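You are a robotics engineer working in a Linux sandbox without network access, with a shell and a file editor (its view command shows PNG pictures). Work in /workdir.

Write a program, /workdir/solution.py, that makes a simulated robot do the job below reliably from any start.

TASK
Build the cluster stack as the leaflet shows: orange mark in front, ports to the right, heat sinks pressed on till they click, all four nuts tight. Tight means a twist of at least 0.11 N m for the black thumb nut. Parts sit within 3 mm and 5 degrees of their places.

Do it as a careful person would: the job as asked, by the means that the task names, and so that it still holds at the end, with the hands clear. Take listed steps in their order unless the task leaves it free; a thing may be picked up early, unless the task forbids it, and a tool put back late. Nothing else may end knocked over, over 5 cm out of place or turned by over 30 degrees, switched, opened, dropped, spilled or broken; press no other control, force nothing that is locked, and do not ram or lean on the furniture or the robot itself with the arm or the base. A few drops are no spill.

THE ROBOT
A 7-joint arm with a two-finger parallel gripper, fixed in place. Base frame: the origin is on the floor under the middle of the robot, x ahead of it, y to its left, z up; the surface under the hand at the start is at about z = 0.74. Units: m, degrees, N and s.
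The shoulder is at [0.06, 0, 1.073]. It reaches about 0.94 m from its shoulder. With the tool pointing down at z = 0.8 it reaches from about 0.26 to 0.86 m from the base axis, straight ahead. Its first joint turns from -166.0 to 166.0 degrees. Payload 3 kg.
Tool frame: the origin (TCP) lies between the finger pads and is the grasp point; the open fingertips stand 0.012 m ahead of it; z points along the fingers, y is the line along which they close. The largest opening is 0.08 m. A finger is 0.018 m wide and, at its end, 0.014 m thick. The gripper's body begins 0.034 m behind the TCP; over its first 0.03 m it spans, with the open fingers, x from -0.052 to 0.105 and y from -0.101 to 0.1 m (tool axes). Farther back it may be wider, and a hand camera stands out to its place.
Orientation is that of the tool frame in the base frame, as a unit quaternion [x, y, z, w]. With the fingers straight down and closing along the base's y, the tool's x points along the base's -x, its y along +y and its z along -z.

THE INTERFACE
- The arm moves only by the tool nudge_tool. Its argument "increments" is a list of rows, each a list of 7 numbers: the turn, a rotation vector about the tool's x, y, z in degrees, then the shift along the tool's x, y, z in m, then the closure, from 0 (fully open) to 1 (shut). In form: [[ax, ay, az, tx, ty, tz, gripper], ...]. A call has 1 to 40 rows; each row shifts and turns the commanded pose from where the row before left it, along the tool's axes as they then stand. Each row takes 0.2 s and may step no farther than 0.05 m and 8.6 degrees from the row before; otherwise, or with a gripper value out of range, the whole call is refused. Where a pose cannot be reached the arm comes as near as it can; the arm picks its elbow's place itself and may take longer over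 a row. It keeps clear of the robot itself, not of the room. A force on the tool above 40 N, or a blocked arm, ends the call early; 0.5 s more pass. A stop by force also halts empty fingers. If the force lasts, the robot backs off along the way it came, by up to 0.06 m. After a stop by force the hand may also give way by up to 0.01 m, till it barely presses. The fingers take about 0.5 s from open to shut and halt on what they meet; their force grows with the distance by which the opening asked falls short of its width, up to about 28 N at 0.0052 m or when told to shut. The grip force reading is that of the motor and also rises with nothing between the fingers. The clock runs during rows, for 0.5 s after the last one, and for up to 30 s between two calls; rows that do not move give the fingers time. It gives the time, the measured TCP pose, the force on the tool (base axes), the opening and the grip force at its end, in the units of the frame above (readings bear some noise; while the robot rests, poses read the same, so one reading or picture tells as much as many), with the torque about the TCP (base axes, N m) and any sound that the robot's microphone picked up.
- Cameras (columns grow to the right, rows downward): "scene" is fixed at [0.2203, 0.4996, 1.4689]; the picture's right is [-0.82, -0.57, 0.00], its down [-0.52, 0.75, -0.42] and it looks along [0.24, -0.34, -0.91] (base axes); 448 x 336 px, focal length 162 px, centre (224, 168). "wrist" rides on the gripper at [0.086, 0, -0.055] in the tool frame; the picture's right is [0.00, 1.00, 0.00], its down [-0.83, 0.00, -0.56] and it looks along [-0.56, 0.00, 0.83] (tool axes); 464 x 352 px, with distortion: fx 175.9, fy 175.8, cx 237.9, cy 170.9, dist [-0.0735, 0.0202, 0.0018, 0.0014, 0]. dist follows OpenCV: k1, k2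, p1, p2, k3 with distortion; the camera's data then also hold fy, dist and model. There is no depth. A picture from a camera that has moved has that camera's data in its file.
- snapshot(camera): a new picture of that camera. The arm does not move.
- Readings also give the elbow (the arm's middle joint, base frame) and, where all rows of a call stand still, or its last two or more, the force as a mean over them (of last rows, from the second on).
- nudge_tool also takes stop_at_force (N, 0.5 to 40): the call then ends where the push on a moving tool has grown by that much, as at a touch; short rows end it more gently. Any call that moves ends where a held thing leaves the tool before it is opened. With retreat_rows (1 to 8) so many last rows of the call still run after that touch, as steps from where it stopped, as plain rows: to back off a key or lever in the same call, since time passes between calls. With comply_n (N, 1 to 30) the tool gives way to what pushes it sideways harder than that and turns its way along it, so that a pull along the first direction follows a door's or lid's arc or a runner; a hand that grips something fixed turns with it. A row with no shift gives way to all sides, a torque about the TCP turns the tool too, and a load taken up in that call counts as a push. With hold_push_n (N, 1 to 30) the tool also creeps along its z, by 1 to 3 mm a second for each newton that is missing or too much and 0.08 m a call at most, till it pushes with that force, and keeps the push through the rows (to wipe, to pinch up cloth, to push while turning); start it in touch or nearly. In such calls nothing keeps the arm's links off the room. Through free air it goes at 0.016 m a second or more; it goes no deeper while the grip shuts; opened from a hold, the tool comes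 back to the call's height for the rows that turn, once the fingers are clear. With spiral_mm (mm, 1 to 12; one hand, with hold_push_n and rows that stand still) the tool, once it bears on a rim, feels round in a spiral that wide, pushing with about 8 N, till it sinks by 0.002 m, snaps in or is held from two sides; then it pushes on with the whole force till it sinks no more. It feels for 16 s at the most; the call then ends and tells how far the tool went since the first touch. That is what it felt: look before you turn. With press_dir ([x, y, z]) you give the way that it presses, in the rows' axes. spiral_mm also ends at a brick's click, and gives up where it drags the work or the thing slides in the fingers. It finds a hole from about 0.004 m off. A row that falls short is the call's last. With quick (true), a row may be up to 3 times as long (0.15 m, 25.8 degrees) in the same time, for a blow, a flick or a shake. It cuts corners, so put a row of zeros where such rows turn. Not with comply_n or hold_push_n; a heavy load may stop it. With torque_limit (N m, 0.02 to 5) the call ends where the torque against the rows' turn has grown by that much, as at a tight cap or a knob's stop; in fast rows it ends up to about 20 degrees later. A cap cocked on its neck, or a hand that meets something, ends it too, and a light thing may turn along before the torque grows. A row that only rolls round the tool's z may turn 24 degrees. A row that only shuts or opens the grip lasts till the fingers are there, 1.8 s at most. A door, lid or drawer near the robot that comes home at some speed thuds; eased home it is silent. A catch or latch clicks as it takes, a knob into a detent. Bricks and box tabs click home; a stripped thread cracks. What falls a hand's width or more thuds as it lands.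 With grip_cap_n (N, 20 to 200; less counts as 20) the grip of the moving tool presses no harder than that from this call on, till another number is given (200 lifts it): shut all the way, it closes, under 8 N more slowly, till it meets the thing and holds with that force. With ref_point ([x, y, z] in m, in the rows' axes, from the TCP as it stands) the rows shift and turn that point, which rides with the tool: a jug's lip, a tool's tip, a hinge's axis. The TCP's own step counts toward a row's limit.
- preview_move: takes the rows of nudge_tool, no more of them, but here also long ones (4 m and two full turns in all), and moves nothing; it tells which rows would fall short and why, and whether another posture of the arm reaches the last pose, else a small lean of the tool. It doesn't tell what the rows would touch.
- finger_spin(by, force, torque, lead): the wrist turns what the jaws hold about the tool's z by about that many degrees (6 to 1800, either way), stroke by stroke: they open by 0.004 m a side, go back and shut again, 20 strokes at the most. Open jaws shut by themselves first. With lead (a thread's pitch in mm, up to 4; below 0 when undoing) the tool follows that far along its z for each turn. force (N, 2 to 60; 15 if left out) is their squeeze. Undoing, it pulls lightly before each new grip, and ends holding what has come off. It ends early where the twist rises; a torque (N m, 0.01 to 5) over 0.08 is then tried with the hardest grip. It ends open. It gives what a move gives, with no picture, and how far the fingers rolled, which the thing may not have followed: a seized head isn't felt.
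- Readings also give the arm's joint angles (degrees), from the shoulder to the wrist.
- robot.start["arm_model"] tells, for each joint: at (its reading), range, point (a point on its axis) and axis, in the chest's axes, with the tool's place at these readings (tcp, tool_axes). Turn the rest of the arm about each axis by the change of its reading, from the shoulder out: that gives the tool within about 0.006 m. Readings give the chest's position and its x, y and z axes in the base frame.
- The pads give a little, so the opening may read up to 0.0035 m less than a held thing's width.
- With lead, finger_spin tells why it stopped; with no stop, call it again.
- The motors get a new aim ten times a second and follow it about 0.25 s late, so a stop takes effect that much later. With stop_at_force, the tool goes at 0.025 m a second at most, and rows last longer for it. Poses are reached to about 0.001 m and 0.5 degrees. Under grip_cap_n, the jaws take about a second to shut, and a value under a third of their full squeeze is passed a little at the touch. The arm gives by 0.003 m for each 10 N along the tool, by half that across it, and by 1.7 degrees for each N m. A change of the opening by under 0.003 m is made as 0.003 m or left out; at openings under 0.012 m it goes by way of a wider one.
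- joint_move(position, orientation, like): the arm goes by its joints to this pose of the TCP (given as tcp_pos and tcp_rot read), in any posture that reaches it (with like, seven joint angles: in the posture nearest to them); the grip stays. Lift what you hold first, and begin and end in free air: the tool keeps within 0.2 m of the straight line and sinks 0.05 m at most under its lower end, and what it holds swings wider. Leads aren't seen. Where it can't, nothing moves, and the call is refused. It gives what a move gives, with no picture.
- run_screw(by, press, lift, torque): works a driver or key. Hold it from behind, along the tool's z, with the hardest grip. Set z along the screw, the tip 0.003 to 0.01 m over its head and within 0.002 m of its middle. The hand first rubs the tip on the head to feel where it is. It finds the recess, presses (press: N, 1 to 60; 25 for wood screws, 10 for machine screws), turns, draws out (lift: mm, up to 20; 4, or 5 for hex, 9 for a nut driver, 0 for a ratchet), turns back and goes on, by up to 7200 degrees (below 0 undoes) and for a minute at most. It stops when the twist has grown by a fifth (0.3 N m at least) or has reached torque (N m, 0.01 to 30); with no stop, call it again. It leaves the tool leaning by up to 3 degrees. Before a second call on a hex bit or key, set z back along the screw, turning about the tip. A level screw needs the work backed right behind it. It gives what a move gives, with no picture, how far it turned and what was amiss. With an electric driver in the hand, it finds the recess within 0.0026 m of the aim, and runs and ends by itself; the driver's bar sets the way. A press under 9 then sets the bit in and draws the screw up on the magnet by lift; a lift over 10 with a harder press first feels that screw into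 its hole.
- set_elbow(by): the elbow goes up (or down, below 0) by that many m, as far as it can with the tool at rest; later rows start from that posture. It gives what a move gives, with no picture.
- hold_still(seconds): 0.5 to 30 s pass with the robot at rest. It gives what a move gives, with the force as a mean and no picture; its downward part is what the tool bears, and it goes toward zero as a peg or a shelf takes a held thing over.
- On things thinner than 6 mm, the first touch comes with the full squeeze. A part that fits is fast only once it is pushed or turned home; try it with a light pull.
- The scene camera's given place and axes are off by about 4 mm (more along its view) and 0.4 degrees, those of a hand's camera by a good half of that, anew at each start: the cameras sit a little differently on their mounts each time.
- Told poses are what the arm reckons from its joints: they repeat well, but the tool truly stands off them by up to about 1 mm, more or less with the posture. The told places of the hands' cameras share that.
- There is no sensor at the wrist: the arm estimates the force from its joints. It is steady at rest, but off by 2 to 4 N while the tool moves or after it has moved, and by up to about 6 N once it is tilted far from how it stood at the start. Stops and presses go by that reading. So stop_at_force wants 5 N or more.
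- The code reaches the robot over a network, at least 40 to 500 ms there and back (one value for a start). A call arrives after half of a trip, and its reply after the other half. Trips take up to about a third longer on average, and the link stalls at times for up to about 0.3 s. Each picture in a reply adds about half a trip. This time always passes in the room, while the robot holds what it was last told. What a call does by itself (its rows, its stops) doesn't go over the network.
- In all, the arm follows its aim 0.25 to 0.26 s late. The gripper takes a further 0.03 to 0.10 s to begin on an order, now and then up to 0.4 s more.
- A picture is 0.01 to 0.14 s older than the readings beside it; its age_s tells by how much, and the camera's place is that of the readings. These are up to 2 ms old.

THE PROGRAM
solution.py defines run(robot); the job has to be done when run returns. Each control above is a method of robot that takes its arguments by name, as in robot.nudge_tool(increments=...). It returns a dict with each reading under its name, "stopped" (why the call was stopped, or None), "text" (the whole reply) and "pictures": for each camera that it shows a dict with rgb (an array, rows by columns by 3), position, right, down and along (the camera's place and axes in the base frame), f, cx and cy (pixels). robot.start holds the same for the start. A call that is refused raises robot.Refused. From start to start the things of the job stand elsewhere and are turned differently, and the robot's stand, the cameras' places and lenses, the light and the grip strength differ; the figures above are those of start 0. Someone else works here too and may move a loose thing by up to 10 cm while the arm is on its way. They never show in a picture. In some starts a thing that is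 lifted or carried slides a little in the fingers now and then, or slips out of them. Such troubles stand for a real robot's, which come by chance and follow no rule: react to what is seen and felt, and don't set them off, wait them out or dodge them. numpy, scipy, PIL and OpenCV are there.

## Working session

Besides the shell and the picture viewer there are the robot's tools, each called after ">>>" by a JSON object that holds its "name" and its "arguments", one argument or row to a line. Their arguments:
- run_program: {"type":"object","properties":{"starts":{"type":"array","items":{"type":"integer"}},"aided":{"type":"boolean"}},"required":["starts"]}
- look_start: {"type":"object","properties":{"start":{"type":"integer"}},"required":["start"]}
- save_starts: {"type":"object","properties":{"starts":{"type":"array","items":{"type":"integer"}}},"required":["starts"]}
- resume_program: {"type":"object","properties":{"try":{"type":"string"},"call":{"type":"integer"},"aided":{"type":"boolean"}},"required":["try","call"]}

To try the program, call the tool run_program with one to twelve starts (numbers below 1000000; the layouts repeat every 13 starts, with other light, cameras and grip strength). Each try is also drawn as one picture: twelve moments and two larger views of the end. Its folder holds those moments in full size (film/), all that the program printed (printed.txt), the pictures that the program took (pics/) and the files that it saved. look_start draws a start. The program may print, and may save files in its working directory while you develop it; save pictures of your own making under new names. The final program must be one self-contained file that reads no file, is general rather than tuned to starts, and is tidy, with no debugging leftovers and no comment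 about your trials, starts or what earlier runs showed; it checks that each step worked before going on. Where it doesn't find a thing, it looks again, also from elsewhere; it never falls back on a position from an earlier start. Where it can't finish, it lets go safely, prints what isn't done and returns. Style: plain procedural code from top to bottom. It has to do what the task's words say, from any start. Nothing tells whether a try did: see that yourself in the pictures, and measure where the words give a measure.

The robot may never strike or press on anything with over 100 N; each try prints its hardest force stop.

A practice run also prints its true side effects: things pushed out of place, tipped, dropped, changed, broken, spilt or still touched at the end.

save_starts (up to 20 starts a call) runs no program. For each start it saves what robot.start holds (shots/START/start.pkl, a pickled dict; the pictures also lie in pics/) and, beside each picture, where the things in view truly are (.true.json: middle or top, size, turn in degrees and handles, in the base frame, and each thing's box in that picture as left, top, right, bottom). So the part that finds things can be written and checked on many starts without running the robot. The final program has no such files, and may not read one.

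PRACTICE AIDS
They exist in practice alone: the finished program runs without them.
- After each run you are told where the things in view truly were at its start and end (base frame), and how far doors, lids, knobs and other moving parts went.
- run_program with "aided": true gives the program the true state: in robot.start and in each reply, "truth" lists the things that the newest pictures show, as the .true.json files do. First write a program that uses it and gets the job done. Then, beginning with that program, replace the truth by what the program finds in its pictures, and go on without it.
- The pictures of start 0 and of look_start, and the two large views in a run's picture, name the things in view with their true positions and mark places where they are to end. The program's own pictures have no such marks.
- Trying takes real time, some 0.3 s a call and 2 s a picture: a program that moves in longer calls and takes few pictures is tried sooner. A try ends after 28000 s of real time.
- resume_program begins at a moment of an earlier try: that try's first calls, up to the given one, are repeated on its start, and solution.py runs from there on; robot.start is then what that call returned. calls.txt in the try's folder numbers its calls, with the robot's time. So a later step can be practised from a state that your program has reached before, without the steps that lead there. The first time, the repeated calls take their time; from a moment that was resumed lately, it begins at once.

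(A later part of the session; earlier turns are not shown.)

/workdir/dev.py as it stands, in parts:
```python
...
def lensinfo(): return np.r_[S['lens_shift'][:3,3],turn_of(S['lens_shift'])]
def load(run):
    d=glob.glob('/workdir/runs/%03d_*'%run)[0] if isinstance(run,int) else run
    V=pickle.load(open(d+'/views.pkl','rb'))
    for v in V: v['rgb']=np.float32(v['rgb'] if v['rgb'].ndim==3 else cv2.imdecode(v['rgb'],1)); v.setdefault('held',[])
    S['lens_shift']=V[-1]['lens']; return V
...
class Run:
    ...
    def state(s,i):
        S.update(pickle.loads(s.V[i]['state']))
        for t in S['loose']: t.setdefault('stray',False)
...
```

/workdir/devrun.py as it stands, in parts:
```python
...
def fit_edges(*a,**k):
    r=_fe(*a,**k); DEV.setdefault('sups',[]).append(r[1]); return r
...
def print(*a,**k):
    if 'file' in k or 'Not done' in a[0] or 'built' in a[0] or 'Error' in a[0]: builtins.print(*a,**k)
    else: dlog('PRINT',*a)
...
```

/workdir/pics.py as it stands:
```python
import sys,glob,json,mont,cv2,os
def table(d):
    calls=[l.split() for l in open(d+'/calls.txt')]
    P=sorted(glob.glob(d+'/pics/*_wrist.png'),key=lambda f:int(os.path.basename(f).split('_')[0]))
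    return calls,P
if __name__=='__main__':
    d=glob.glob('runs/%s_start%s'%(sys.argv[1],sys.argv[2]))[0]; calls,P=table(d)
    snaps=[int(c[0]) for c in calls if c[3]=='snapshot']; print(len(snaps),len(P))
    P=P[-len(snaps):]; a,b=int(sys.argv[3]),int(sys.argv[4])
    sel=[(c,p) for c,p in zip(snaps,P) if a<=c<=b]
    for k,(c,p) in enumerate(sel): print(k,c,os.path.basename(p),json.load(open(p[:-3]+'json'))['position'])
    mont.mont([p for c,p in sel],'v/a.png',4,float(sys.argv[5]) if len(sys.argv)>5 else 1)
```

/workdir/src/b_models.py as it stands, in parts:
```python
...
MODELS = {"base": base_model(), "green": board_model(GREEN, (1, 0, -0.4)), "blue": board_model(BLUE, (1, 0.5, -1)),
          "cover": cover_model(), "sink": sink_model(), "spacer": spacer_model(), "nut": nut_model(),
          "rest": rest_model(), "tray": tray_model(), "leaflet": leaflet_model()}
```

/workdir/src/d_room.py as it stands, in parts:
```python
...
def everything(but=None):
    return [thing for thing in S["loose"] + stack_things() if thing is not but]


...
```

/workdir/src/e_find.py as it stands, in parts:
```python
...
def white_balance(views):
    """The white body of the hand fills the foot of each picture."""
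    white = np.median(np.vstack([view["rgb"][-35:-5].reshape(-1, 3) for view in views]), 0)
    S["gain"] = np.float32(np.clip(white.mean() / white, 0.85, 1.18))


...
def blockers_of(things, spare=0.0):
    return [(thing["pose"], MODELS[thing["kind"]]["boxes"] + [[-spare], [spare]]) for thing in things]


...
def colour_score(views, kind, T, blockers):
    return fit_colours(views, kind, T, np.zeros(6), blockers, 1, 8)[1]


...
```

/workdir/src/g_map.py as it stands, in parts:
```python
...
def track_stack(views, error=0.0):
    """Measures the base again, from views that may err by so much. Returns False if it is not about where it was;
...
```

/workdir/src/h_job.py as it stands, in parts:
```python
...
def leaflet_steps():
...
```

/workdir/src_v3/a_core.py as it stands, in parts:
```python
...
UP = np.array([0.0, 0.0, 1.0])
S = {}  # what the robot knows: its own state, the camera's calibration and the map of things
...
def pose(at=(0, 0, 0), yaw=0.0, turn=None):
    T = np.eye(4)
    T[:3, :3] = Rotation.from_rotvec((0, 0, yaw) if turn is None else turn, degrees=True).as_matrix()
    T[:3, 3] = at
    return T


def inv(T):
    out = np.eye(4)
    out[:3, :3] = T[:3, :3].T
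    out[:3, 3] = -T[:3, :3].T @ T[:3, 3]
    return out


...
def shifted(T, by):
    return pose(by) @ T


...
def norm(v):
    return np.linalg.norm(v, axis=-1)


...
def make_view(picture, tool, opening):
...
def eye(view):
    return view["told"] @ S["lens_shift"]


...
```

```bash
cd /workdir && cat src/g_map.py
```

```text
# ---------------------------------------------------------------- keeping the map true

def at_bearing(angle, radius, z):
    return np.array([SHOULDER[0] + radius * np.cos(np.radians(angle)), radius * np.sin(np.radians(angle)), z])


def middle_of(thing):
    hull = MODELS[thing["kind"]]["hull"]
    return carry(thing["pose"], [0, 0, hull[:, 2].max() / 2])


def calibrate(base):
    """Pictures of the base from all sides tell where it stands and how the camera sits on the hand."""
    S["base"], S["lens_shift"], views = base, np.eye(4), []
    target, points = base["pose"][:3, 3] + 30 * UP, hull_of(everything())
    for turn, tip in ((-80, 0), (0, 0), (0, -28), (0, 15), (80, -25), (80, 0), (160, 0)):
        yaw = bearing(target) + turn
        T = tool_pose((0, 0, 0), yaw, pose(yaw=yaw)[:3, 1] * -tip)
        poses = (shifted(T, target - carry(T @ S["mount"], [0, 0, distance])) for distance in (175, 190, 220))
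        T = next((T for T in poses if reach_left(T) > 5 and room(T, points) > 14), None)
        if T is not None:
            go(T)
            views.append(look())
    T, _ = fit_edges(views, MODELS["base"], base["pose"], [5, 5, 5, 0, 0, 5], (), (10, 8, 6, 4, 3, 2, 2, 1.5), True)
    T[2, 3] -= np.clip(T[2, 3] - S["table"], -2, 2)
    T, support = fit_edges(views, MODELS["base"], T, [5, 5, 0, 0, 0, 5], (), (3, 2, 1.5, 1.5), True)
    if len(views) < 4 or support < 0.75:
        S["base"], S["lens_shift"] = None, np.eye(4)
        return False
    base["pose"], S["table"] = T, T[2, 3]
    return True


def look_from(places):
    """Pictures straight down from places given as bearing, radius and height above the table."""
    views = []
    for angle, radius, height in places:
        go(tool_pose(at_bearing(angle, radius, S["table"] + height), angle))
        views.append(look())
    return views


def find_base():
    """Looks round from high up, then more closely at each thing that may be the base."""
    for angles in ((-35, 0, 35, 70), (55, 20, -15), (-70, -35, 0, 35, 70, 105)):
        S["loose"] = []
        far = look_from((angle, 460, 300) for angle in angles)
        white_balance(far)
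        for guess in detect(far, "base", (300, 0), 750, [])[:3]:
            at = guess["pose"][:3, 3]
            if wood_round(far, at, 95) < 0.5:
                continue
            radius = np.clip(norm(at[:2] - SHOULDER[:2]) - 50, 400, 620)
            near = look_from((bearing(at) + aside, radius, 230) for aside in (14, 0, -14))
            S["loose"] = detect(far + near, "leaflet", at, 400, [])[:1]
            S["loose"] += detect(far + near, "tray", at, 600, S["loose"])[:1]
            if any(base["score"] > 0.55 and calibrate(base) for base in detect(near, "base", at, 130, S["loose"])[:1]):
                return
    raise Mishap("the base was not found")


def loose(kind):
    return [thing for thing in S["loose"] if thing["kind"] == kind]


def is_gone(views, thing, blockers):
    """Whether the views show a thing's place, but neither its colours nor its edges."""
    kind, T, at = thing["kind"], thing["pose"], middle_of(thing)
    if sum(in_sight(view, [at + 12 * UP], blockers)[0] for view in views) < min(2, len(views)):
        return False
    support = fit_edges(best_views(views, at), MODELS[kind], T, [1, 1, 0, 0, 0, 0], blockers, (2, 1.5))[1]
    return support < 0.68 and colour_score(views, kind, T, blockers) < 0.55


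def refresh(views, kinds, middle, half):
    """Brings the map up to date for some kinds of things that stand upright within a square."""
    for kind in kinds:
        old = [thing for thing in loose(kind) if not thing["stray"]]
        forget(old)
        others = everything()
        left = SOUGHT[kind][0] - sum(thing["kind"] == kind for thing in [*others, S["held"] or S["base"]])
        new = detect(views, kind, middle, half, others) if left > 0 else []
        new = [thing for thing in new if on_desk(middle_of(thing), -150)][:left + (kind in SMALL)]
        for thing in old:
            at = middle_of(thing)
            same = [other for other in new if norm(middle_of(other) - at) < (14 if kind in SMALL else 1e9)]
            for other in same:
                other["failures"] = thing["failures"]
            within = np.abs(at[:2] - middle[:2]).max() < half
            if not same and not (within and is_gone(views, thing, blockers_of(others, 1.5))):
                new.append(thing)
        S["loose"] += new


def survey(span):
    """Looks over the desk to either side of the base and maps what lies there. Returns the pictures."""
    middle, views = bearing(S["base"]["pose"][:3, 3]), []
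    for radius, way in ((450, 1), (610, -1), (770, 1)):
        for aside in way * np.linspace(-span, span, round(span / 85) + 1):
            T = viewpoint(at_bearing(middle + np.degrees(aside / max(radius, 600)), radius, S["table"]), 30, 0, 190)
            if T is not None:
                go(T)
                views.append(look())
    centre = at_bearing(middle, 640, S["table"])
    track_stack(best_views(views, S["base"]["pose"][:3, 3] + 12 * UP), 2)
    refresh(views, [*FLAT, *([] if loose("rest") else ["rest"]), *SMALL], centre, span + 150)
    plan, cells = plan_view(views, centre, span + 150, 0, 5)
    S["covered"] = cells[plan[..., WOOD] < 0.4][:, :2]
    if S["desk"] is None:
        sure = hull_of([thing for thing in everything() if thing["kind"] not in SMALL or thing["score"] > 1.6])
        S["desk"] = cv2.convexHull(np.float32(sure[sure[:, 2] < S["table"] + 30, :2]))
    return views


def fit_stack(views):
    base = S["base"]
    blockers = blockers_of([thing for thing in everything(but=base) if thing["kind"] not in ("leaflet", "tray")], 1)
    return fit_edges(views, MODELS["base"], base["pose"], [3, 3, 0.3, 0, 0, 3], blockers, (6, 4, 3, 2, 1.5))


def base_shift(T):
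    """How far the rods would be from where the map has them if the base stood at T."""
    rods = np.column_stack([RODS, np.zeros(4)])
    return norm(carry(T, rods) - carry(S["base"]["pose"], rods)).max()


def track_stack(views, error=0.0):
    """Measures the base again, from views that may err by so much. Returns False if it is not about where it was;
    then the map has the best new guess."""
    T, support = fit_stack(views)
    if support > 0.62 and base_shift(T) > error:
        S["base"]["pose"] = T
    if support > 0.62 or (support > 0.45 and base_shift(T) < 1.5):
        return True
    for guess in detect(views, "base", S["base"]["pose"][:3, 3], 160, [])[:1]:
        S["base"]["pose"] = guess["pose"]
    return False


def sight_stack():
    for height in (95, 170, 95, 240, 95):
        views = look_round(S["base"]["pose"][:3, 3] + 25 * UP, 45, height)
        if track_stack(views) and height < 100:
            return views
    raise Mishap("the base is not to be seen")


# How far a held part is likely to be off, along and about the tool's axes.
SLIDES = {"green": [1, 1, 1, 2, 3, 2], "blue": [1, 1, 1, 2, 3, 2], "cover": [1, 1, 1, 2, 3, 2],
          "sink": [0.7, 0.5, 1.5, 0, 2, 1], "spacer": [0.3, 0.5, 2, 0, 0, 0], "nut": [0.3, 0.5, 2, 0, 0, 0]}


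def best_fit(views, kind, starts, free):
    return max((fit_edges(views, MODELS[kind], start, free) for start in starts), key=lambda fit: fit[1])


def track_grip(views):
    """Measures whether the held part has slid in the fingers. One picture can't tell a slide along the fingers
    from one across them, so the first, which its weight brings about, is tried first."""
    held = S["held"]
    kind, grip = held["kind"], FINGERS_DOWN @ held["grip"]
    views = [make_view_in_hand(view) for view in views]
    if tilt_of(grip) > 45:
        return
    T, support = best_fit(views, kind, [grip], SLIDES[kind])
    if support < 0.75 and kind in SMALL:
        lower = best_fit(views, kind, [shifted(grip, -z * UP) for z in (-3, 3, 6)], SLIDES[kind])
        T, support = lower if lower[1] > max(support + 0.15, 0.55) else (T, support)
    if support < (0.4 if kind in ROUND else 0.75):
        starts = [nudged(grip, np.array([x, 0, -z, 0, pitch, 0]))
                  for x, z, pitch in grid((0, -3, 3), (0, 3, 6), (0, -10, 10))]
        if kind in FLAT:
            starts = [*starts[::4], fit_colours(views[-1:], kind, grip, [5, 3, 5, 8, 10, 8], (), 12)[0]]
        other = best_fit(views, kind, starts, [1, 0.5, 2, 0, 6, 0] if kind in SMALL else [3, 3, 3, 6, 6, 6])
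        T, support = other if other[1] > max(support + 0.15, 0.7) else (T, support)
    hull = MODELS[kind]["hull"]
    moved = norm(carry(T, hull) - carry(grip, hull)).max()
    if support > 0.5 and (moved > 0.5 or not held["seen"]):
        held.update(grip=inv(FINGERS_DOWN) @ T, seen=support > 0.65)


def make_view_in_hand(view):
    """The same picture as if the hand hung at the origin."""
    view = dict(view, told=FINGERS_DOWN @ inv(view["tool"]) @ view["told"], tool=FINGERS_DOWN, held=[])
    view.pop("colours", None)
    return view


def near_stack(at, distance):
    return norm(at[:2] - S["base"]["pose"][:2, 3]) < distance


def look_at(at, radius, height):
    """Pictures of a place; where they show the base well, it is measured again, too."""
    views = look_round(at, radius, height)
    if near_stack(at, 200):
        T, support = fit_stack(views)
        if support > 0.7 and base_shift(T) > (1 if near_stack(at, 50) else 2.5):
            S["base"]["pose"] = T
    return views


def locate(thing):
    """Looks closely at a part and at what lies round it. Returns the part as it is now."""
    thing["failures"] += 1
    kind, at, failures = thing["kind"], middle_of(thing), thing["failures"]
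    if thing["stray"] and failures > 2:
        forget([thing])
    views = look_at(at, *((40, 90) if kind in FLAT else (14, 70)))
    if thing["stray"]:
        forget([thing])
    refresh(views, [kind] * (kind in FLAT) + list(SMALL), at, 110)
    near = sorted((other for other in loose(kind) if norm(middle_of(other) - at) < 30 or kind in FLAT),
                  key=lambda other: norm(middle_of(other) - at))[:1]
    forget(near)
    free = [2, 2, 2, 3, 3, 3] if kind in FLAT else [2, 2, 0.7, 0, 0, 3 * (kind == "sink")]
    found = []
    for one in near or [thing] * (not thing["stray"]):
        T, support = fit_edges(views, MODELS[kind], one["pose"], free, blockers_of(everything()), (3, 2, 1.5))
        found = [dict(one, pose=T)] * int(support >= (0.68 if near else 0.85))
    if not found:
        heights = np.arange(6, 100, 8)
        heights = heights[np.abs(heights + S["table"] - at[2]) < 25]
        found = detect_strays(views, kind, at, 70 if kind in FLAT else 45, heights, everything())
    if found and kind == "nut" and abs(found[0]["pose"][2, 2]) > 0.8:
        found = [tell_nut_side(views, found[0], blockers_of(everything()))]
    S["loose"] += [dict(one, failures=failures) for one in (found or near * (failures < 2))[:1]]
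    need(found, "it is not to be seen where it was")
    return S["loose"][-1]


def find_astray():
    """Looks for the part that has left the hand, in ever wider circles round that place. Unless it is seen clearly,
    it is given one more try."""
    kind, at = S["astray"]["kind"], middle_of(S["astray"])
    on_stack, views, found = near_stack(at, 110), [], []
    places = [(np.array([*at[:2], S["table"] + 10]), 45, 110, 110), (np.array([*at[:2], S["table"]]), 90, 190, 260)]
    if on_stack:
        places[0] = (S["base"]["pose"][:3, 3] + 25 * UP, 45, 110, 140)
    for middle, radius, height, half in places:
        views += look_at(middle, radius, height)
        found = detect_strays(views, kind, middle, half, range(6, 96 if on_stack else 40, 8), everything())
        if sure := found and found[0]["score"] > SURE[kind in FLAT][1]:
            break
    S["astray"]["failures"] += 1
    if sure or S["astray"]["failures"] > 1:
        S["loose"], S["astray"] = S["loose"] + found[:1], None


def search(kind):
    """Looks over the whole desk for a part of a kind that the map lacks. Returns whether there is one."""
    for span in (330, 520):
        views = survey(span)
        if not loose(kind):
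            strays = detect_strays(views, kind, S["base"]["pose"][:3, 3], span, (6, 14, 30, 54), everything())
            S["loose"] += strays[:1 if kind in FLAT else 3]
        if loose(kind):
            return True
    return False
```

```bash
cd /workdir && sed -n 765,830p runs/034_start207/calls.txt | awk '{printf "%s:%s:%s ", $1,$2,substr($4,1,5)}'; echo; python3 pics.py 034 207 765 826 0.85
```

```text
765:1534.6:snaps 766:1535.7:nudge 767:1537.5:nudge 768:1537.6:snaps 769:1540.6:nudge 770:1540.8:snaps 771:1541.9:nudge 772:1542.0:snaps 773:1544.9:nudge 774:1603.8:finge 775:1672.6:finge 776:1720.8:finge 777:1722.5:nudge 778:1724.7:nudge 779:1727.1:nudge 780:1728.2:set_e 781:1728.3:snaps 782:1732.0:nudge 783:1732.2:snaps 784:1735.9:nudge 785:1736.0:snaps 786:1739.7:nudge 787:1739.8:snaps 788:1743.5:nudge 789:1743.6:snaps 790:1747.3:nudge 791:1747.5:snaps 792:1748.8:nudge 793:1752.0:nudge 794:1752.2:snaps 795:1753.3:nudge 796:1753.4:snaps 797:1756.7:nudge 798:1756.8:snaps 799:1757.9:nudge 800:1759.8:nudge 801:1759.9:snaps 802:1763.0:nudge 803:1763.2:snaps 804:1764.3:nudge 805:1764.4:snaps 806:1765.5:nudge 807:1765.7:snaps 808:1766.8:nudge 809:1766.9:snaps 810:1768.0:nudge 811:1768.2:snaps 812:1769.3:nudge 813:1769.4:snaps 814:1770.5:nudge 815:1770.7:snaps 816:1771.8:nudge 817:1771.9:snaps 818:1774.4:nudge 819:1833.6:finge 820:1899.8:finge 821:1934.7:finge 822:1936.6:nudge 823:1937.6:nudge 824:1940.0:nudge 825:1940.2:snaps 826:1943.9:nudge 827:1944.1:snaps 828:1947.8:nudge 829:1947.9:snaps 830:1949.9:nudge 
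368 369
0 765 826_wrist.png [0.6029, 0.3615, 0.8099]
1 768 829_wrist.png [0.6026, 0.3619, 0.8403]
2 770 831_wrist.png [0.4429, 0.4448, 0.9057]
3 772 833_wrist.png [0.4425, 0.4449, 0.8972]
4 781 844_wrist.png [0.5267, 0.429, 0.9146]
5 783 846_wrist.png [0.4116, 0.4132, 0.9157]
6 785 848_wrist.png [0.3859, 0.5261, 0.9154]
7 787 850_wrist.png [0.5675, 0.4267, 0.8696]
8 789 852_wrist.png [0.5582, 0.3113, 0.87]
9 791 854_wrist.png [0.6718, 0.2911, 0.8691]
10 794 857_wrist.png [0.5828, 0.2895, 0.8382]
11 796 859_wrist.png [0.5841, 0.2906, 0.8399]
12 798 861_wrist.png [0.5841, 0.2904, 0.8085]
13 801 864_wrist.png [0.5843, 0.2902, 0.8385]
14 803 866_wrist.png [0.4374, 0.3563, 0.9025]
15 805 868_wrist.png [0.4399, 0.3553, 0.895]
16 807 870_wrist.png [0.4382, 0.3557, 0.8954]
17 809 872_wrist.png [0.4391, 0.3565, 0.8949]
18 811 874_wrist.png [0.4391, 0.3564, 0.8947]
19 813 876_wrist.png [0.4381, 0.3556, 0.8961]
20 815 878_wrist.png [0.4393, 0.3563, 0.895]
21 817 880_wrist.png [0.4391, 0.3558, 0.8948]
22 825 890_wrist.png [0.5253, 0.4287, 0.9149]
```

View /workdir/v/a.png

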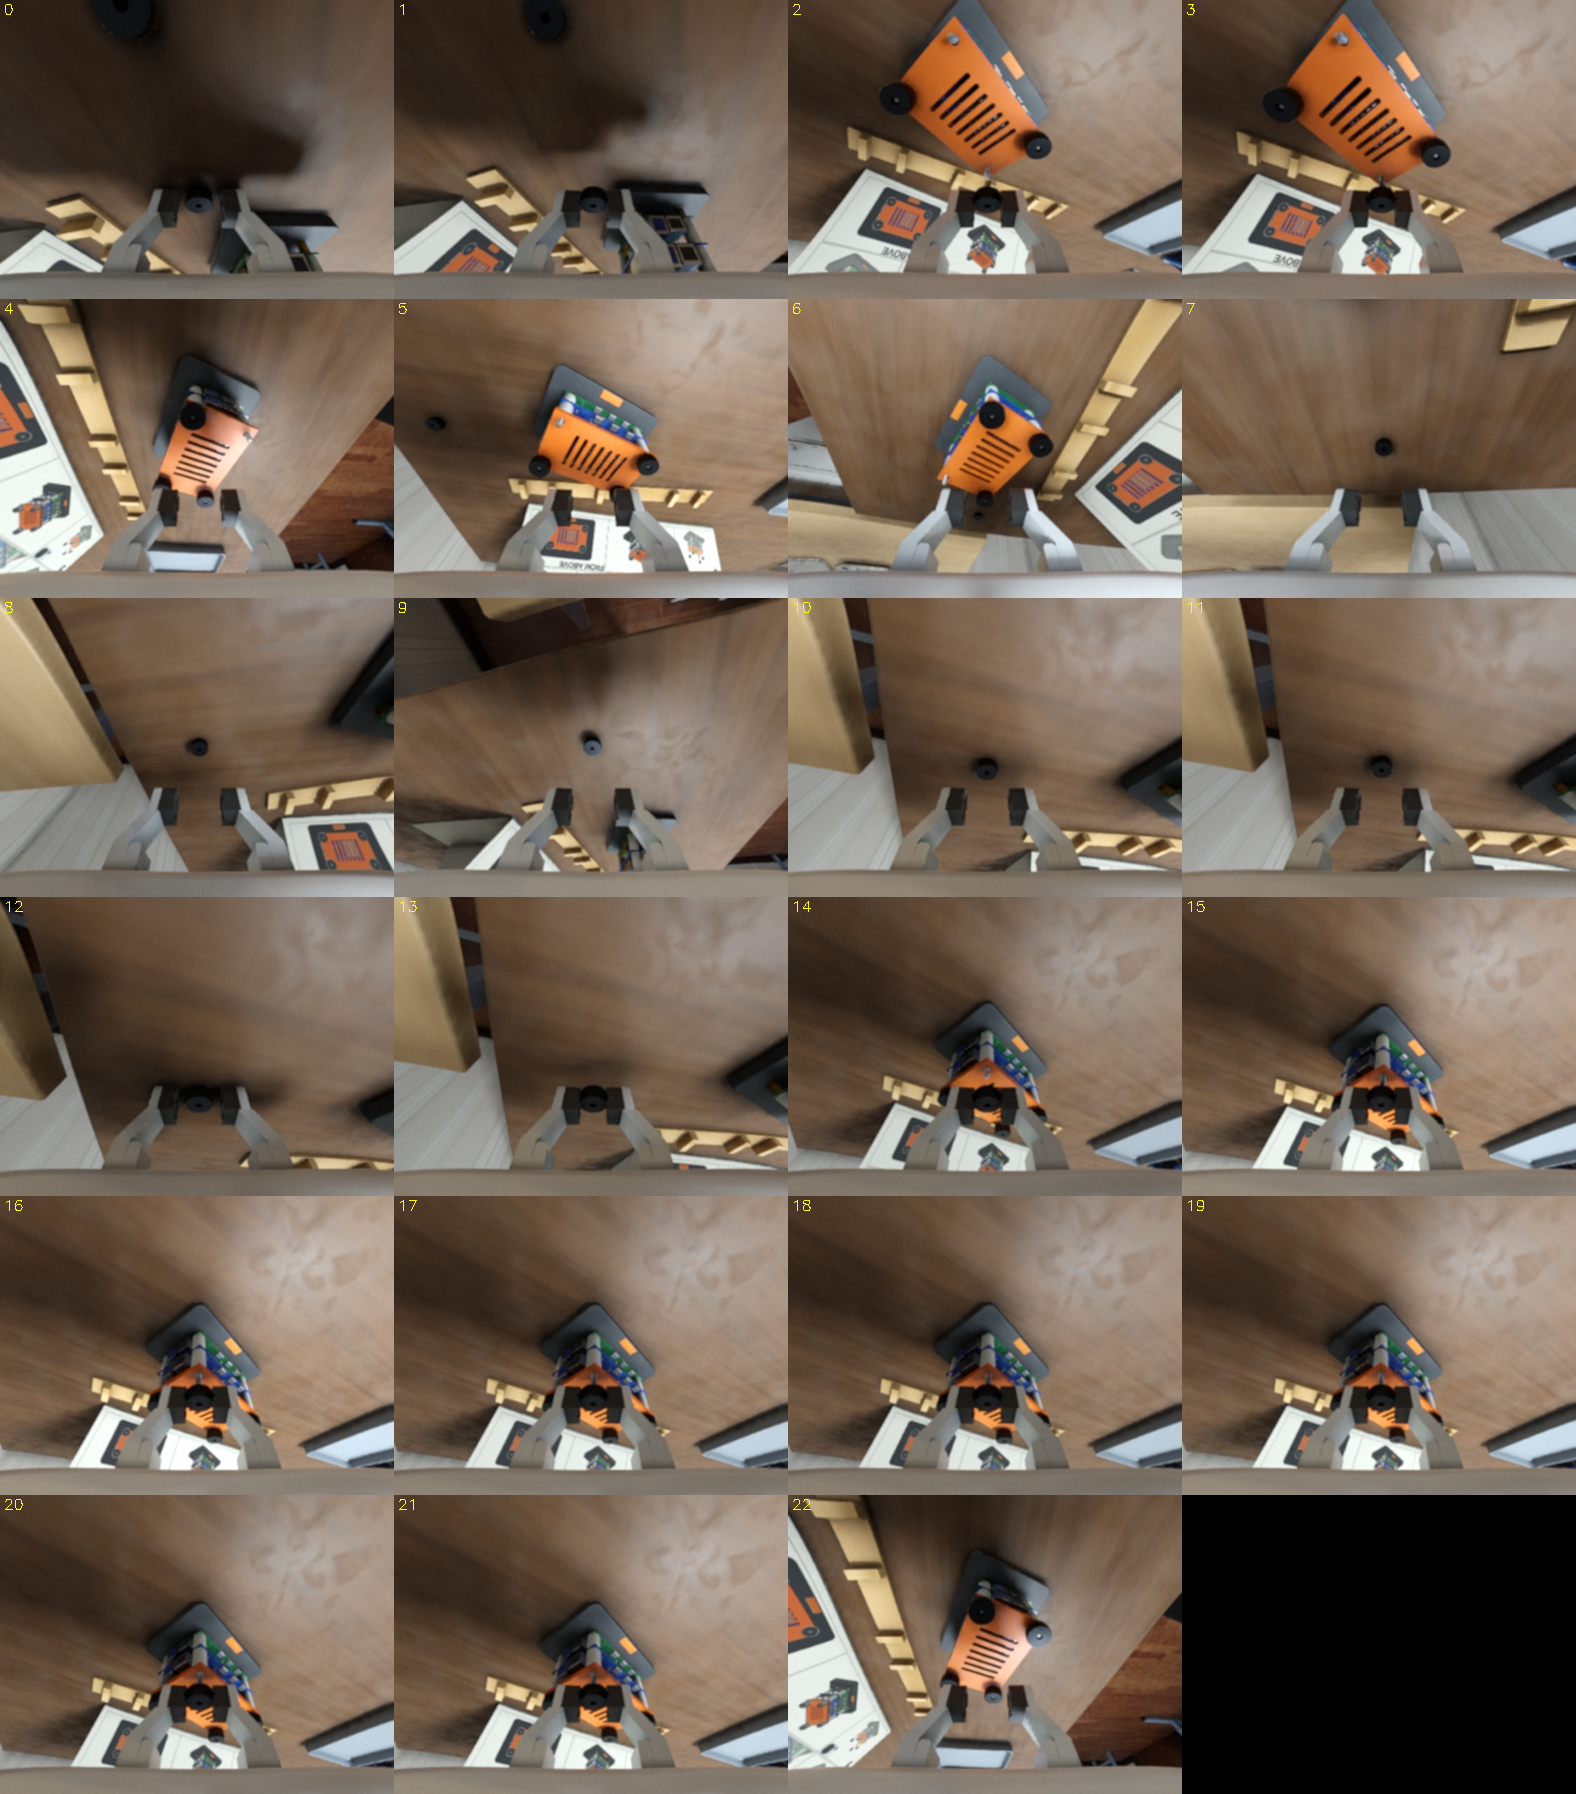

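```bash
cd /workdir && sed -n 660,742p runs/034_start207/calls.txt | awk '{printf "%s:%s:%s ", $1,$2,substr($4,1,5)}'; echo; python3 pics.py 034 207 690 738 0.75
```

```text
660:1086.0:nudge 661:1087.0:nudge 662:1088.6:nudge 663:1091.1:nudge 664:1091.2:snaps 665:1094.9:nudge 666:1095.1:snaps 667:1098.8:nudge 668:1098.9:snaps 669:1102.5:nudge 670:1102.6:snaps 671:1106.3:nudge 672:1106.5:snaps 673:1110.2:nudge 674:1110.4:snaps 675:1112.0:nudge 676:1115.5:nudge 677:1115.6:snaps 678:1116.7:nudge 679:1116.8:snaps 680:1120.1:nudge 681:1120.2:snaps 682:1121.3:nudge 683:1123.2:nudge 684:1123.3:snaps 685:1126.5:nudge 686:1126.6:snaps 687:1127.7:nudge 688:1127.9:snaps 689:1129.0:nudge 690:1129.1:snaps 691:1131.2:nudge 692:1131.3:snaps 693:1132.5:nudge 694:1136.0:nudge 695:1136.1:snaps 696:1140.1:nudge 697:1140.2:snaps 698:1144.1:nudge 699:1144.2:snaps 700:1148.4:nudge 701:1148.6:snaps 702:1149.7:nudge 703:1149.8:snaps 704:1150.9:nudge 705:1151.1:snaps 706:1153.8:nudge 707:1222.4:finge 708:1301.4:finge 709:1303.2:nudge 710:1304.3:nudge 711:1306.7:nudge 712:1307.8:set_e 713:1308.0:snaps 714:1311.7:nudge 715:1311.8:snaps 716:1315.5:nudge 717:1315.7:snaps 718:1318.9:nudge 719:1319.1:snaps 720:1322.8:nudge 721:1322.9:snaps 722:1326.6:nudge 723:1326.7:snaps 724:1328.3:nudge 725:1331.6:nudge 726:1331.7:snaps 727:1332.8:nudge 728:1332.9:snaps 729:1336.0:nudge 730:1336.1:snaps 731:1337.2:nudge 732:1339.1:nudge 733:1339.3:snaps 734:1342.5:nudge 735:1342.6:snaps 736:1343.8:nudge 737:1343.9:snaps 738:1346.3:nudge 739:1407.3:finge 740:1474.8:finge 741:1499.9:finge 742:1501.5:nudge 
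368 369
0 690 747_wrist.png [0.4644, 0.3782, 0.8969]
1 692 749_wrist.png [0.4647, 0.3785, 0.892]
2 695 752_wrist.png [0.5257, 0.4273, 0.9153]
3 697 754_wrist.png [0.4109, 0.4119, 0.9156]
4 699 756_wrist.png [0.3858, 0.5246, 0.9153]
5 701 758_wrist.png [0.4644, 0.3808, 0.9047]
6 703 760_wrist.png [0.4647, 0.3816, 0.8968]
7 705 762_wrist.png [0.4649, 0.3808, 0.8972]
8 713 772_wrist.png [0.5264, 0.43, 0.915]
9 715 774_wrist.png [0.4125, 0.4135, 0.915]
10 717 776_wrist.png [0.3863, 0.5262, 0.9147]
11 719 778_wrist.png [0.4226, 0.388, 0.8688]
12 721 780_wrist.png [0.4244, 0.2725, 0.8701]
13 723 782_wrist.png [0.5388, 0.2643, 0.8704]
14 726 785_wrist.png [0.4447, 0.2577, 0.8395]
15 728 787_wrist.png [0.4432, 0.2579, 0.8393]
16 730 789_wrist.png [0.4434, 0.2577, 0.8095]
17 733 792_wrist.png [0.4433, 0.2574, 0.8395]
18 735 794_wrist.png [0.404, 0.425, 0.9033]
19 737 796_wrist.png [0.4037, 0.4256, 0.896]
```

View /workdir/v/a.png

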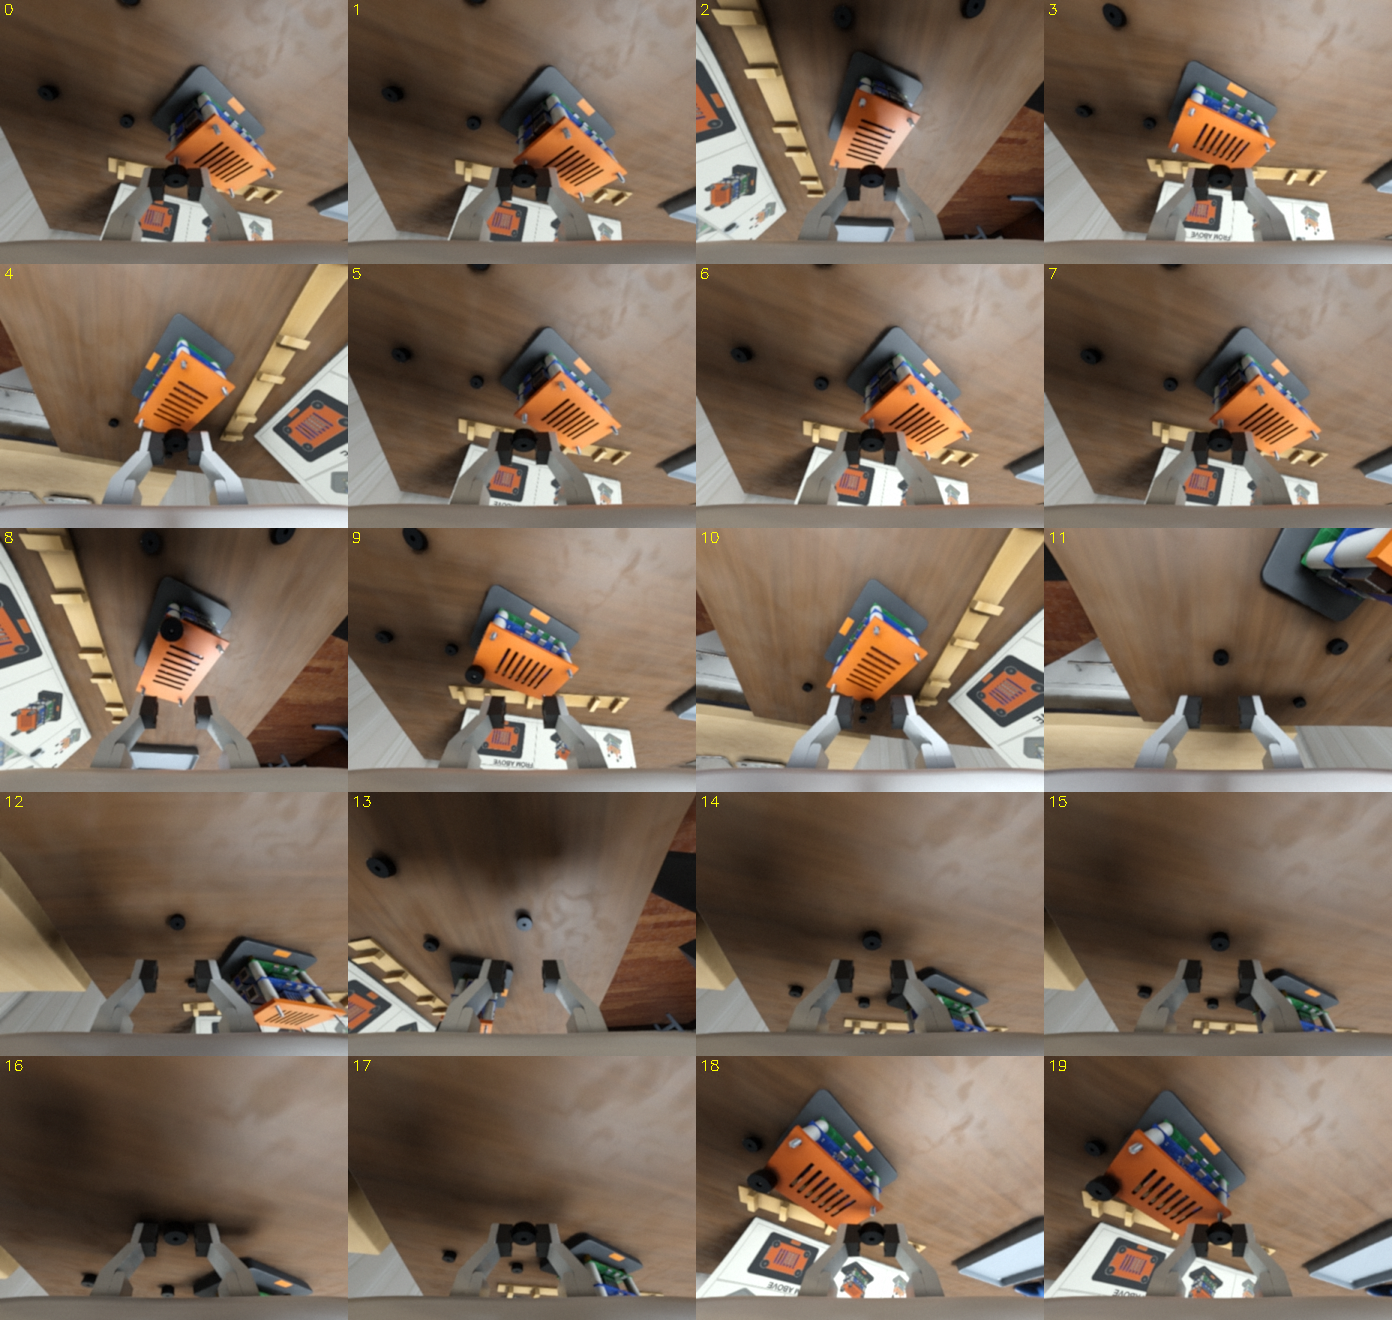

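```bash
cd /workdir && sed -n 822,900p runs/034_start207/calls.txt | awk '{printf "%s:%s:%s ", $1,$2,substr($4,1,5)}'; echo; python3 pics.py 034 207 825 862 0.85
```

```text
822:1936.6:nudge 823:1937.6:nudge 824:1940.0:nudge 825:1940.2:snaps 826:1943.9:nudge 827:1944.1:snaps 828:1947.8:nudge 829:1947.9:snaps 830:1949.9:nudge 831:1950.0:snaps 832:1953.7:nudge 833:1953.8:snaps 834:1957.5:nudge 835:1957.8:snaps 836:1968.7:nudge 837:1969.6:set_e 838:1969.7:snaps 839:1973.4:nudge 840:1973.5:snaps 841:1977.2:nudge 842:1977.4:snaps 843:1992.0:nudge 844:1995.7:nudge 845:1995.8:snaps 846:1999.5:nudge 847:1999.7:snaps 848:2003.4:nudge 849:2004.7:set_e 850:2004.8:snaps 851:2006.6:nudge 852:2006.7:snaps 853:2010.4:nudge 854:2010.5:snaps 855:2014.2:nudge 856:2014.4:snaps 857:2015.6:nudge 858:2019.2:nudge 859:2019.4:snaps 860:2022.7:nudge 861:2024.2:nudge 862:2027.2:nudge 863:2028.9:nudge 864:2030.5:nudge 865:2033.6:nudge 866:2033.7:snaps 867:2037.4:nudge 868:2037.6:snaps 869:2041.3:nudge 870:2041.5:snaps 871:2043.1:nudge 872:2043.2:snaps 873:2046.9:nudge 874:2047.0:snaps 875:2050.8:nudge 876:2050.9:snaps 877:2052.8:nudge 878:2056.8:nudge 879:2056.9:snaps 880:2058.0:nudge 881:2058.1:snaps 882:2059.2:nudge 883:2059.4:snaps 884:2060.4:nudge 885:2060.6:snaps 886:2063.6:nudge 887:2064.9:nudge 888:2066.1:nudge 889:2067.2:nudge 890:2068.2:nudge 891:2069.9:nudge 892:2072.8:nudge 893:2073.0:snaps 894:2076.7:nudge 895:2076.8:snaps 896:2080.5:nudge 897:2080.7:snaps 898:2081.8:nudge 899:2085.6:nudge 900:2085.8:snaps 
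368 369
0 825 890_wrist.png [0.5253, 0.4287, 0.9149]
1 827 892_wrist.png [0.4115, 0.413, 0.9151]
2 829 894_wrist.png [0.3849, 0.5259, 0.9153]
3 831 896_wrist.png [0.3854, 0.5251, 0.93]
4 833 898_wrist.png [0.4107, 0.4126, 0.9305]
5 835 900_wrist.png [0.5249, 0.4282, 0.9305]
6 838 903_wrist.png [0.5221, 0.3817, 0.9841]
7 840 905_wrist.png [0.4066, 0.3715, 0.9836]
8 842 907_wrist.png [0.386, 0.485, 0.9846]
9 845 910_wrist.png [0.3853, 0.4402, 0.9154]
10 847 912_wrist.png [0.4956, 0.4056, 0.9146]
11 850 915_wrist.png [0.5394, 0.5129, 0.9148]
12 852 917_wrist.png [0.5393, 0.5129, 0.9146]
13 854 919_wrist.png [0.4965, 0.4057, 0.9144]
14 856 921_wrist.png [0.3858, 0.4397, 0.915]
15 859 924_wrist.png [0.4971, 0.4059, 0.9026]
```

View /workdir/v/a.png

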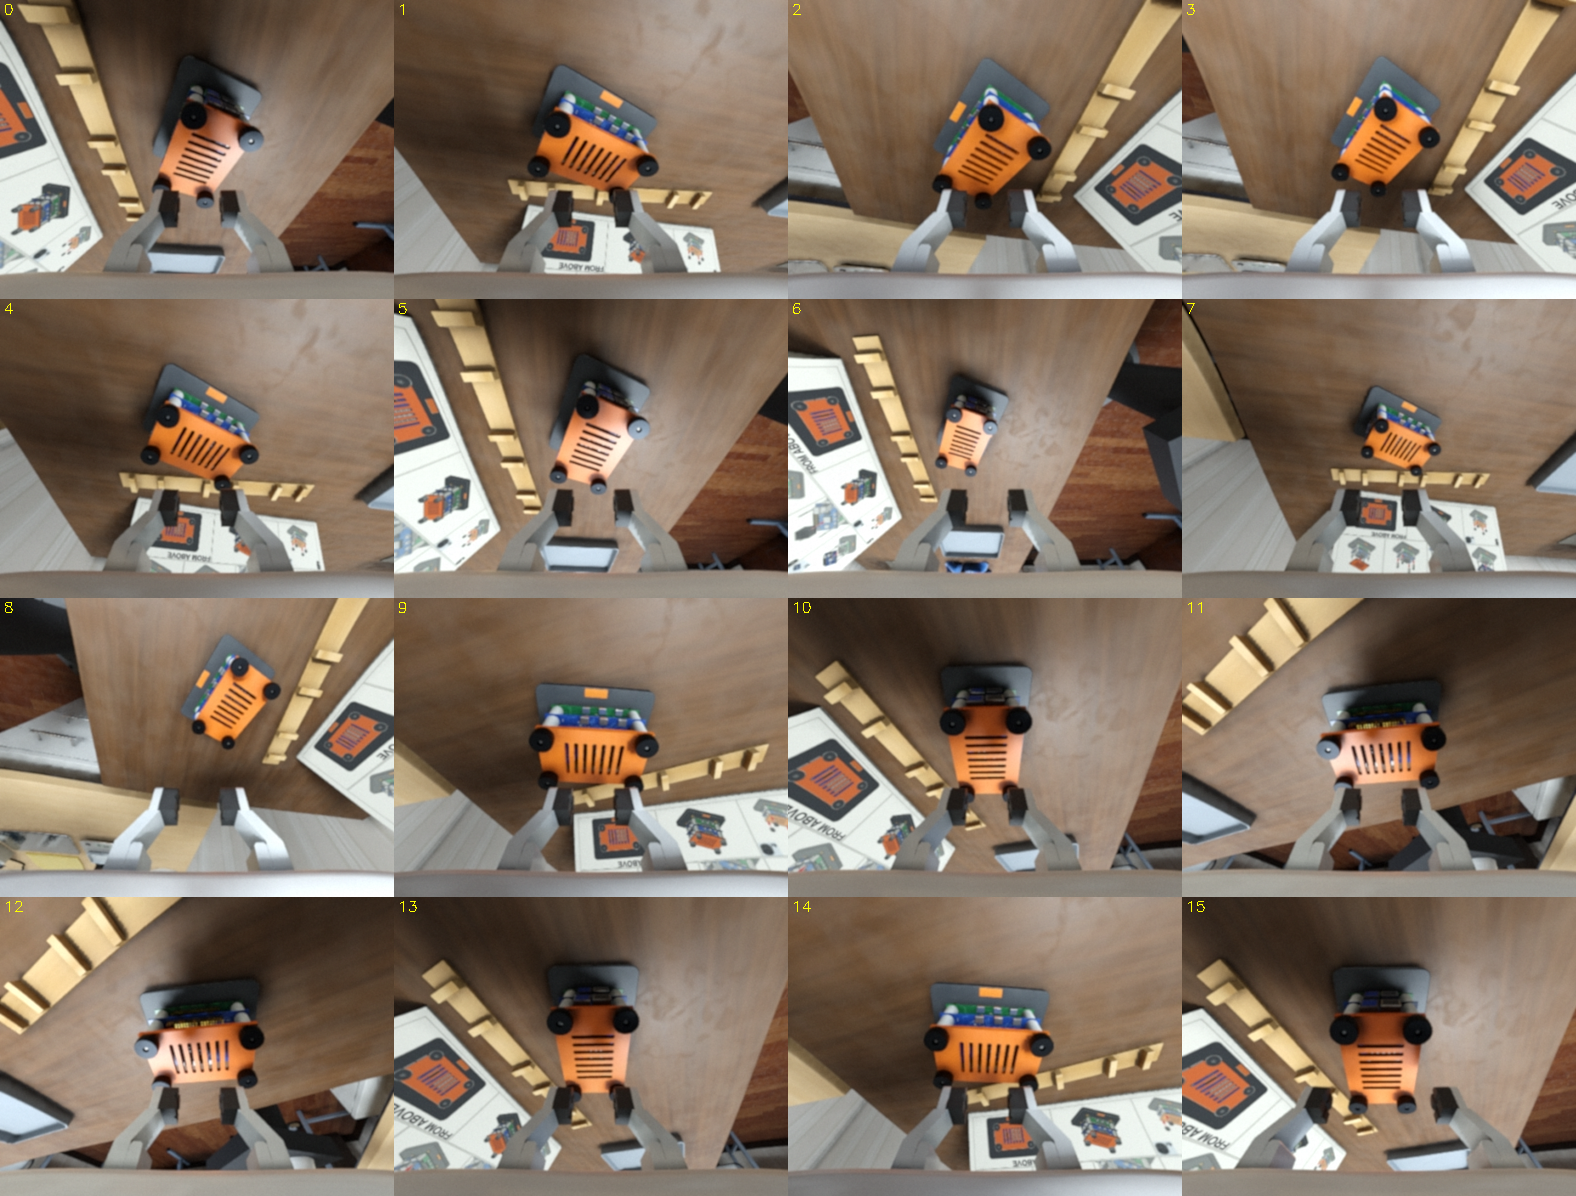

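```bash
cd /workdir && cat > t207d.py <<'EOF'
from dev import *
import json
from pics import table
r=Run(31,116); r.state(60); S['lens_shift']=np.eye(4); S['held']=None
calls,P=table('runs/034_start207'); snaps=[int(c[0]) for c in calls if c[3]=='snapshot']; P=P[-len(snaps):]
def pv(c,opening=28):
    f=P[snaps.index(c)]; j=json.load(open(f[:-3]+'json')); j['rgb']=cv2.imread(f)[:,:,::-1]
    v=make_view(j,np.eye(4),opening); v['tool']=v['told']@inv(S['mount']); return v
S['loose']=[]; S['stack']=[]; S['base']['pose']=pose((462,484,740),-63)
cal=[pv(c,80) for c in snaps if c<60]; white_balance(cal[:4])
cal=[v for v in cal if 150<norm(eye(v)[:3,3]-(462,484,770))<230][:8]
T,s=fit_edges(cal,MODELS['base'],S['base']['pose'],[5,5,0,0,0,5],(),(10,8,6,4,3,2,2,1.5),True); print(len(cal),T[:3,3],s,lensinfo()); S['base']['pose']=T
steps=leaflet_steps()
if __name__=='__main__':
  for cs in ((713,715,717),(781,783,785),(825,827,829),(845,847,850),(865+1,868,870)):
    V=[pv(c) for c in cs]
    S['stack']=steps; print(cs,track_stack(V),S['base']['pose'][:3,3])
    for k in range(13,17):
        seat=steps[k][1]; S['stack']=[s for s in steps if s[1] is not seat]; bl=blockers_of(everything()); place=S['base']['pose']@seat
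        fits=[fit_edges(V,MODELS['nut'],shifted(place,rise*UP),[.5,.5,3,0,0,0],bl) for rise in (0,4,9)]
        T,s=max(fits,key=lambda f:f[1])
        print('  ',k,(inv(place)@T)[:3,3],round(s,2),round(colour_score(V,'nut',T,bl),2))
EOF
python3 t207d.py; grep -n "def colour_score" -A22 src/*.py; grep -n "SOUGHT" -B1 -A14 src/e_find.py | head -70
```

```text
8 [460.78 484.45 740.  ] 0.8642884839084917 [ 2.31  0.31  3.63  0.34 -0.03 -0.01]
(713, 715, 717) True [461.42 483.56 740.12]
   13 [ 0.   -0.44 -0.06] 0.58 0.66
   14 [0.32 0.07 1.2 ] 0.2 -0.0
   15 [0.08 0.01 0.55] 0.25 0.0
   16 [-0.06 -0.07 -0.12] 0.23 -0.16
(781, 783, 785) True [459.87 484.29 740.22]
   13 [ 0.09 -0.46 -0.06] 0.59 0.69
   14 [ 0.09  0.07 -0.22] 0.68 0.87
   15 [ 0.23 -0.07 -0.37] 0.67 0.99
   16 [ 0.19 -0.13 -0.42] 0.23 -0.16
(825, 827, 829) True [459.62 483.29 740.34]
   13 [-0.05 -0.26 -0.49] 0.58 0.71
   14 [ 0.09 -0.03 -0.21] 0.69 0.88
   15 [ 0.3  -0.26 -0.47] 0.67 0.98
   16 [-0.17 -0.29 -0.34] 0.62 0.41
(845, 847, 850) True [459.93 483.03 740.34]
   13 [-0.23 -0.18 -0.2 ] 0.62 0.93
   14 [-0.18 -0.38 -0.22] 0.64 1.0
   15 [ 0.43 -0.71  0.36] 0.8 -0.0
   16 [-0.03 -0.08 -0.25] 0.69 0.99
(866, 868, 870) False [458.72 482.59 740.  ]
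   13 [ 0.1  -0.29  0.23] 0.61 0.92
   14 [-0.06 -0.1   0.19] 0.63 0.95
   15 [ 0.07 -0.54  0.02] 0.75 0.38
   16 [ 0.01  0.08 -0.01] 0.58 0.92
src/e_find.py:156:def colour_score(views, kind, T, blockers):
src/e_find.py-157-    return fit_colours(views, kind, T, np.zeros(6), blockers, 1, 8)[1]
src/e_find.py-158-
src/e_find.py-159-
src/e_find.py-160-def is_taken(at, others):
src/e_find.py-161-    """Whether this place lies behind the leaflet or inside one of the other things."""
src/e_find.py-162-    for thing in others:
src/e_find.py-163-        local = carry(inv(thing["pose"]), [at])
src/e_find.py-164-        if thing["kind"] == "leaflet" and local[0, 1] > 0 and abs(local[0, 0]) < 215 + local[0, 1]:
src/e_find.py-165-            return True
src/e_find.py-166-        least = {"tray": -99, "base": 6}.get(thing["kind"], 3)
src/e_find.py-167-        if gap_to(MODELS[thing["kind"]]["boxes"], local) < least:
src/e_find.py-168-            return True
src/e_find.py-169-    return False
src/e_find.py-170-
src/e_find.py-171-
src/e_find.py-172-def faces(leaflet, at):
src/e_find.py-173-    x, y, _ = carry(inv(leaflet), at)
src/e_find.py-174-    return abs(x) < 230 and -420 < y < -60
src/e_find.py-175-
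src/e_find.py-176-
src/e_find.py-177-def wood_round(views, at, radius=32):
src/e_find.py-178-    points = ring(*at[:2], S["table"], radius, 24)[:, :3]
115-# For each kind: how many there are, the height and cell of its plan view, the turns to try, the least score.
116:SOUGHT = {"leaflet": (1, 10, 5, range(0, 360, 4), 0.4), "tray": (1, 15, 5, range(0, 90, 5), 0.52),
117-          "base": (1, 12, 3, range(0, 360, 10), 0.4), "rest": (1, 6, 3, range(0, 180, 3), 0.35),
118-          "green": (1, 14, 3, range(0, 360, 20), 0.4), "blue": (1, 14, 3, range(0, 360, 20), 0.4),
119-          "cover": (1, 16, 3, range(0, 180, 10), 0.55), "sink": (2, SINK, 2, range(0, 90, 15), 0.4),
120-          "nut": (4, NUT, 2, [0], 0.4), "spacer": (8, SPACER, 2, [0], 0.4)}
121-
122-
123-def blockers_of(things, spare=0.0):
124-    return [(thing["pose"], MODELS[thing["kind"]]["boxes"] + [[-spare], [spare]]) for thing in things]
125-
126-
127-def best_views(views, at, count=4):
128-    return sorted(views, key=lambda view: -worth(view, at) * in_sight(view, [at])[0])[:count]
129-
130-
--
184-    """The things of a kind that the views show within a square, the clearest first."""
185:    count, height, cell, yaws, least = SOUGHT[kind]
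186-    found = []
187-    for T, _ in scan(views, MODELS[kind]["stencil"], middle, half, height, cell, yaws, 2 * count + 4):
188-        at = T[:3, 3] + 8 * UP
189-        if is_taken(at, [thing for thing in others + found if kind in SMALL or thing["kind"] == "leaflet"]):
190-            continue
191-        if kind == "leaflet" and not faces(T, middle):
192-            continue
193-        near = blockers_of([thing for thing in others if norm(thing["pose"][:3, 3] - at) < 260], 1.5)
194-        if kind in FLAT:
195-            T, score, support = fit_flat_part(views, kind, T, near)
196-        else:
197-            T, score = fit_colours(views, kind, T, [cell, cell, 0, 0, 0, yaws[1] if yaws[-1] else 0], near)
198-            support = 0.0
199-        if score < least:
```

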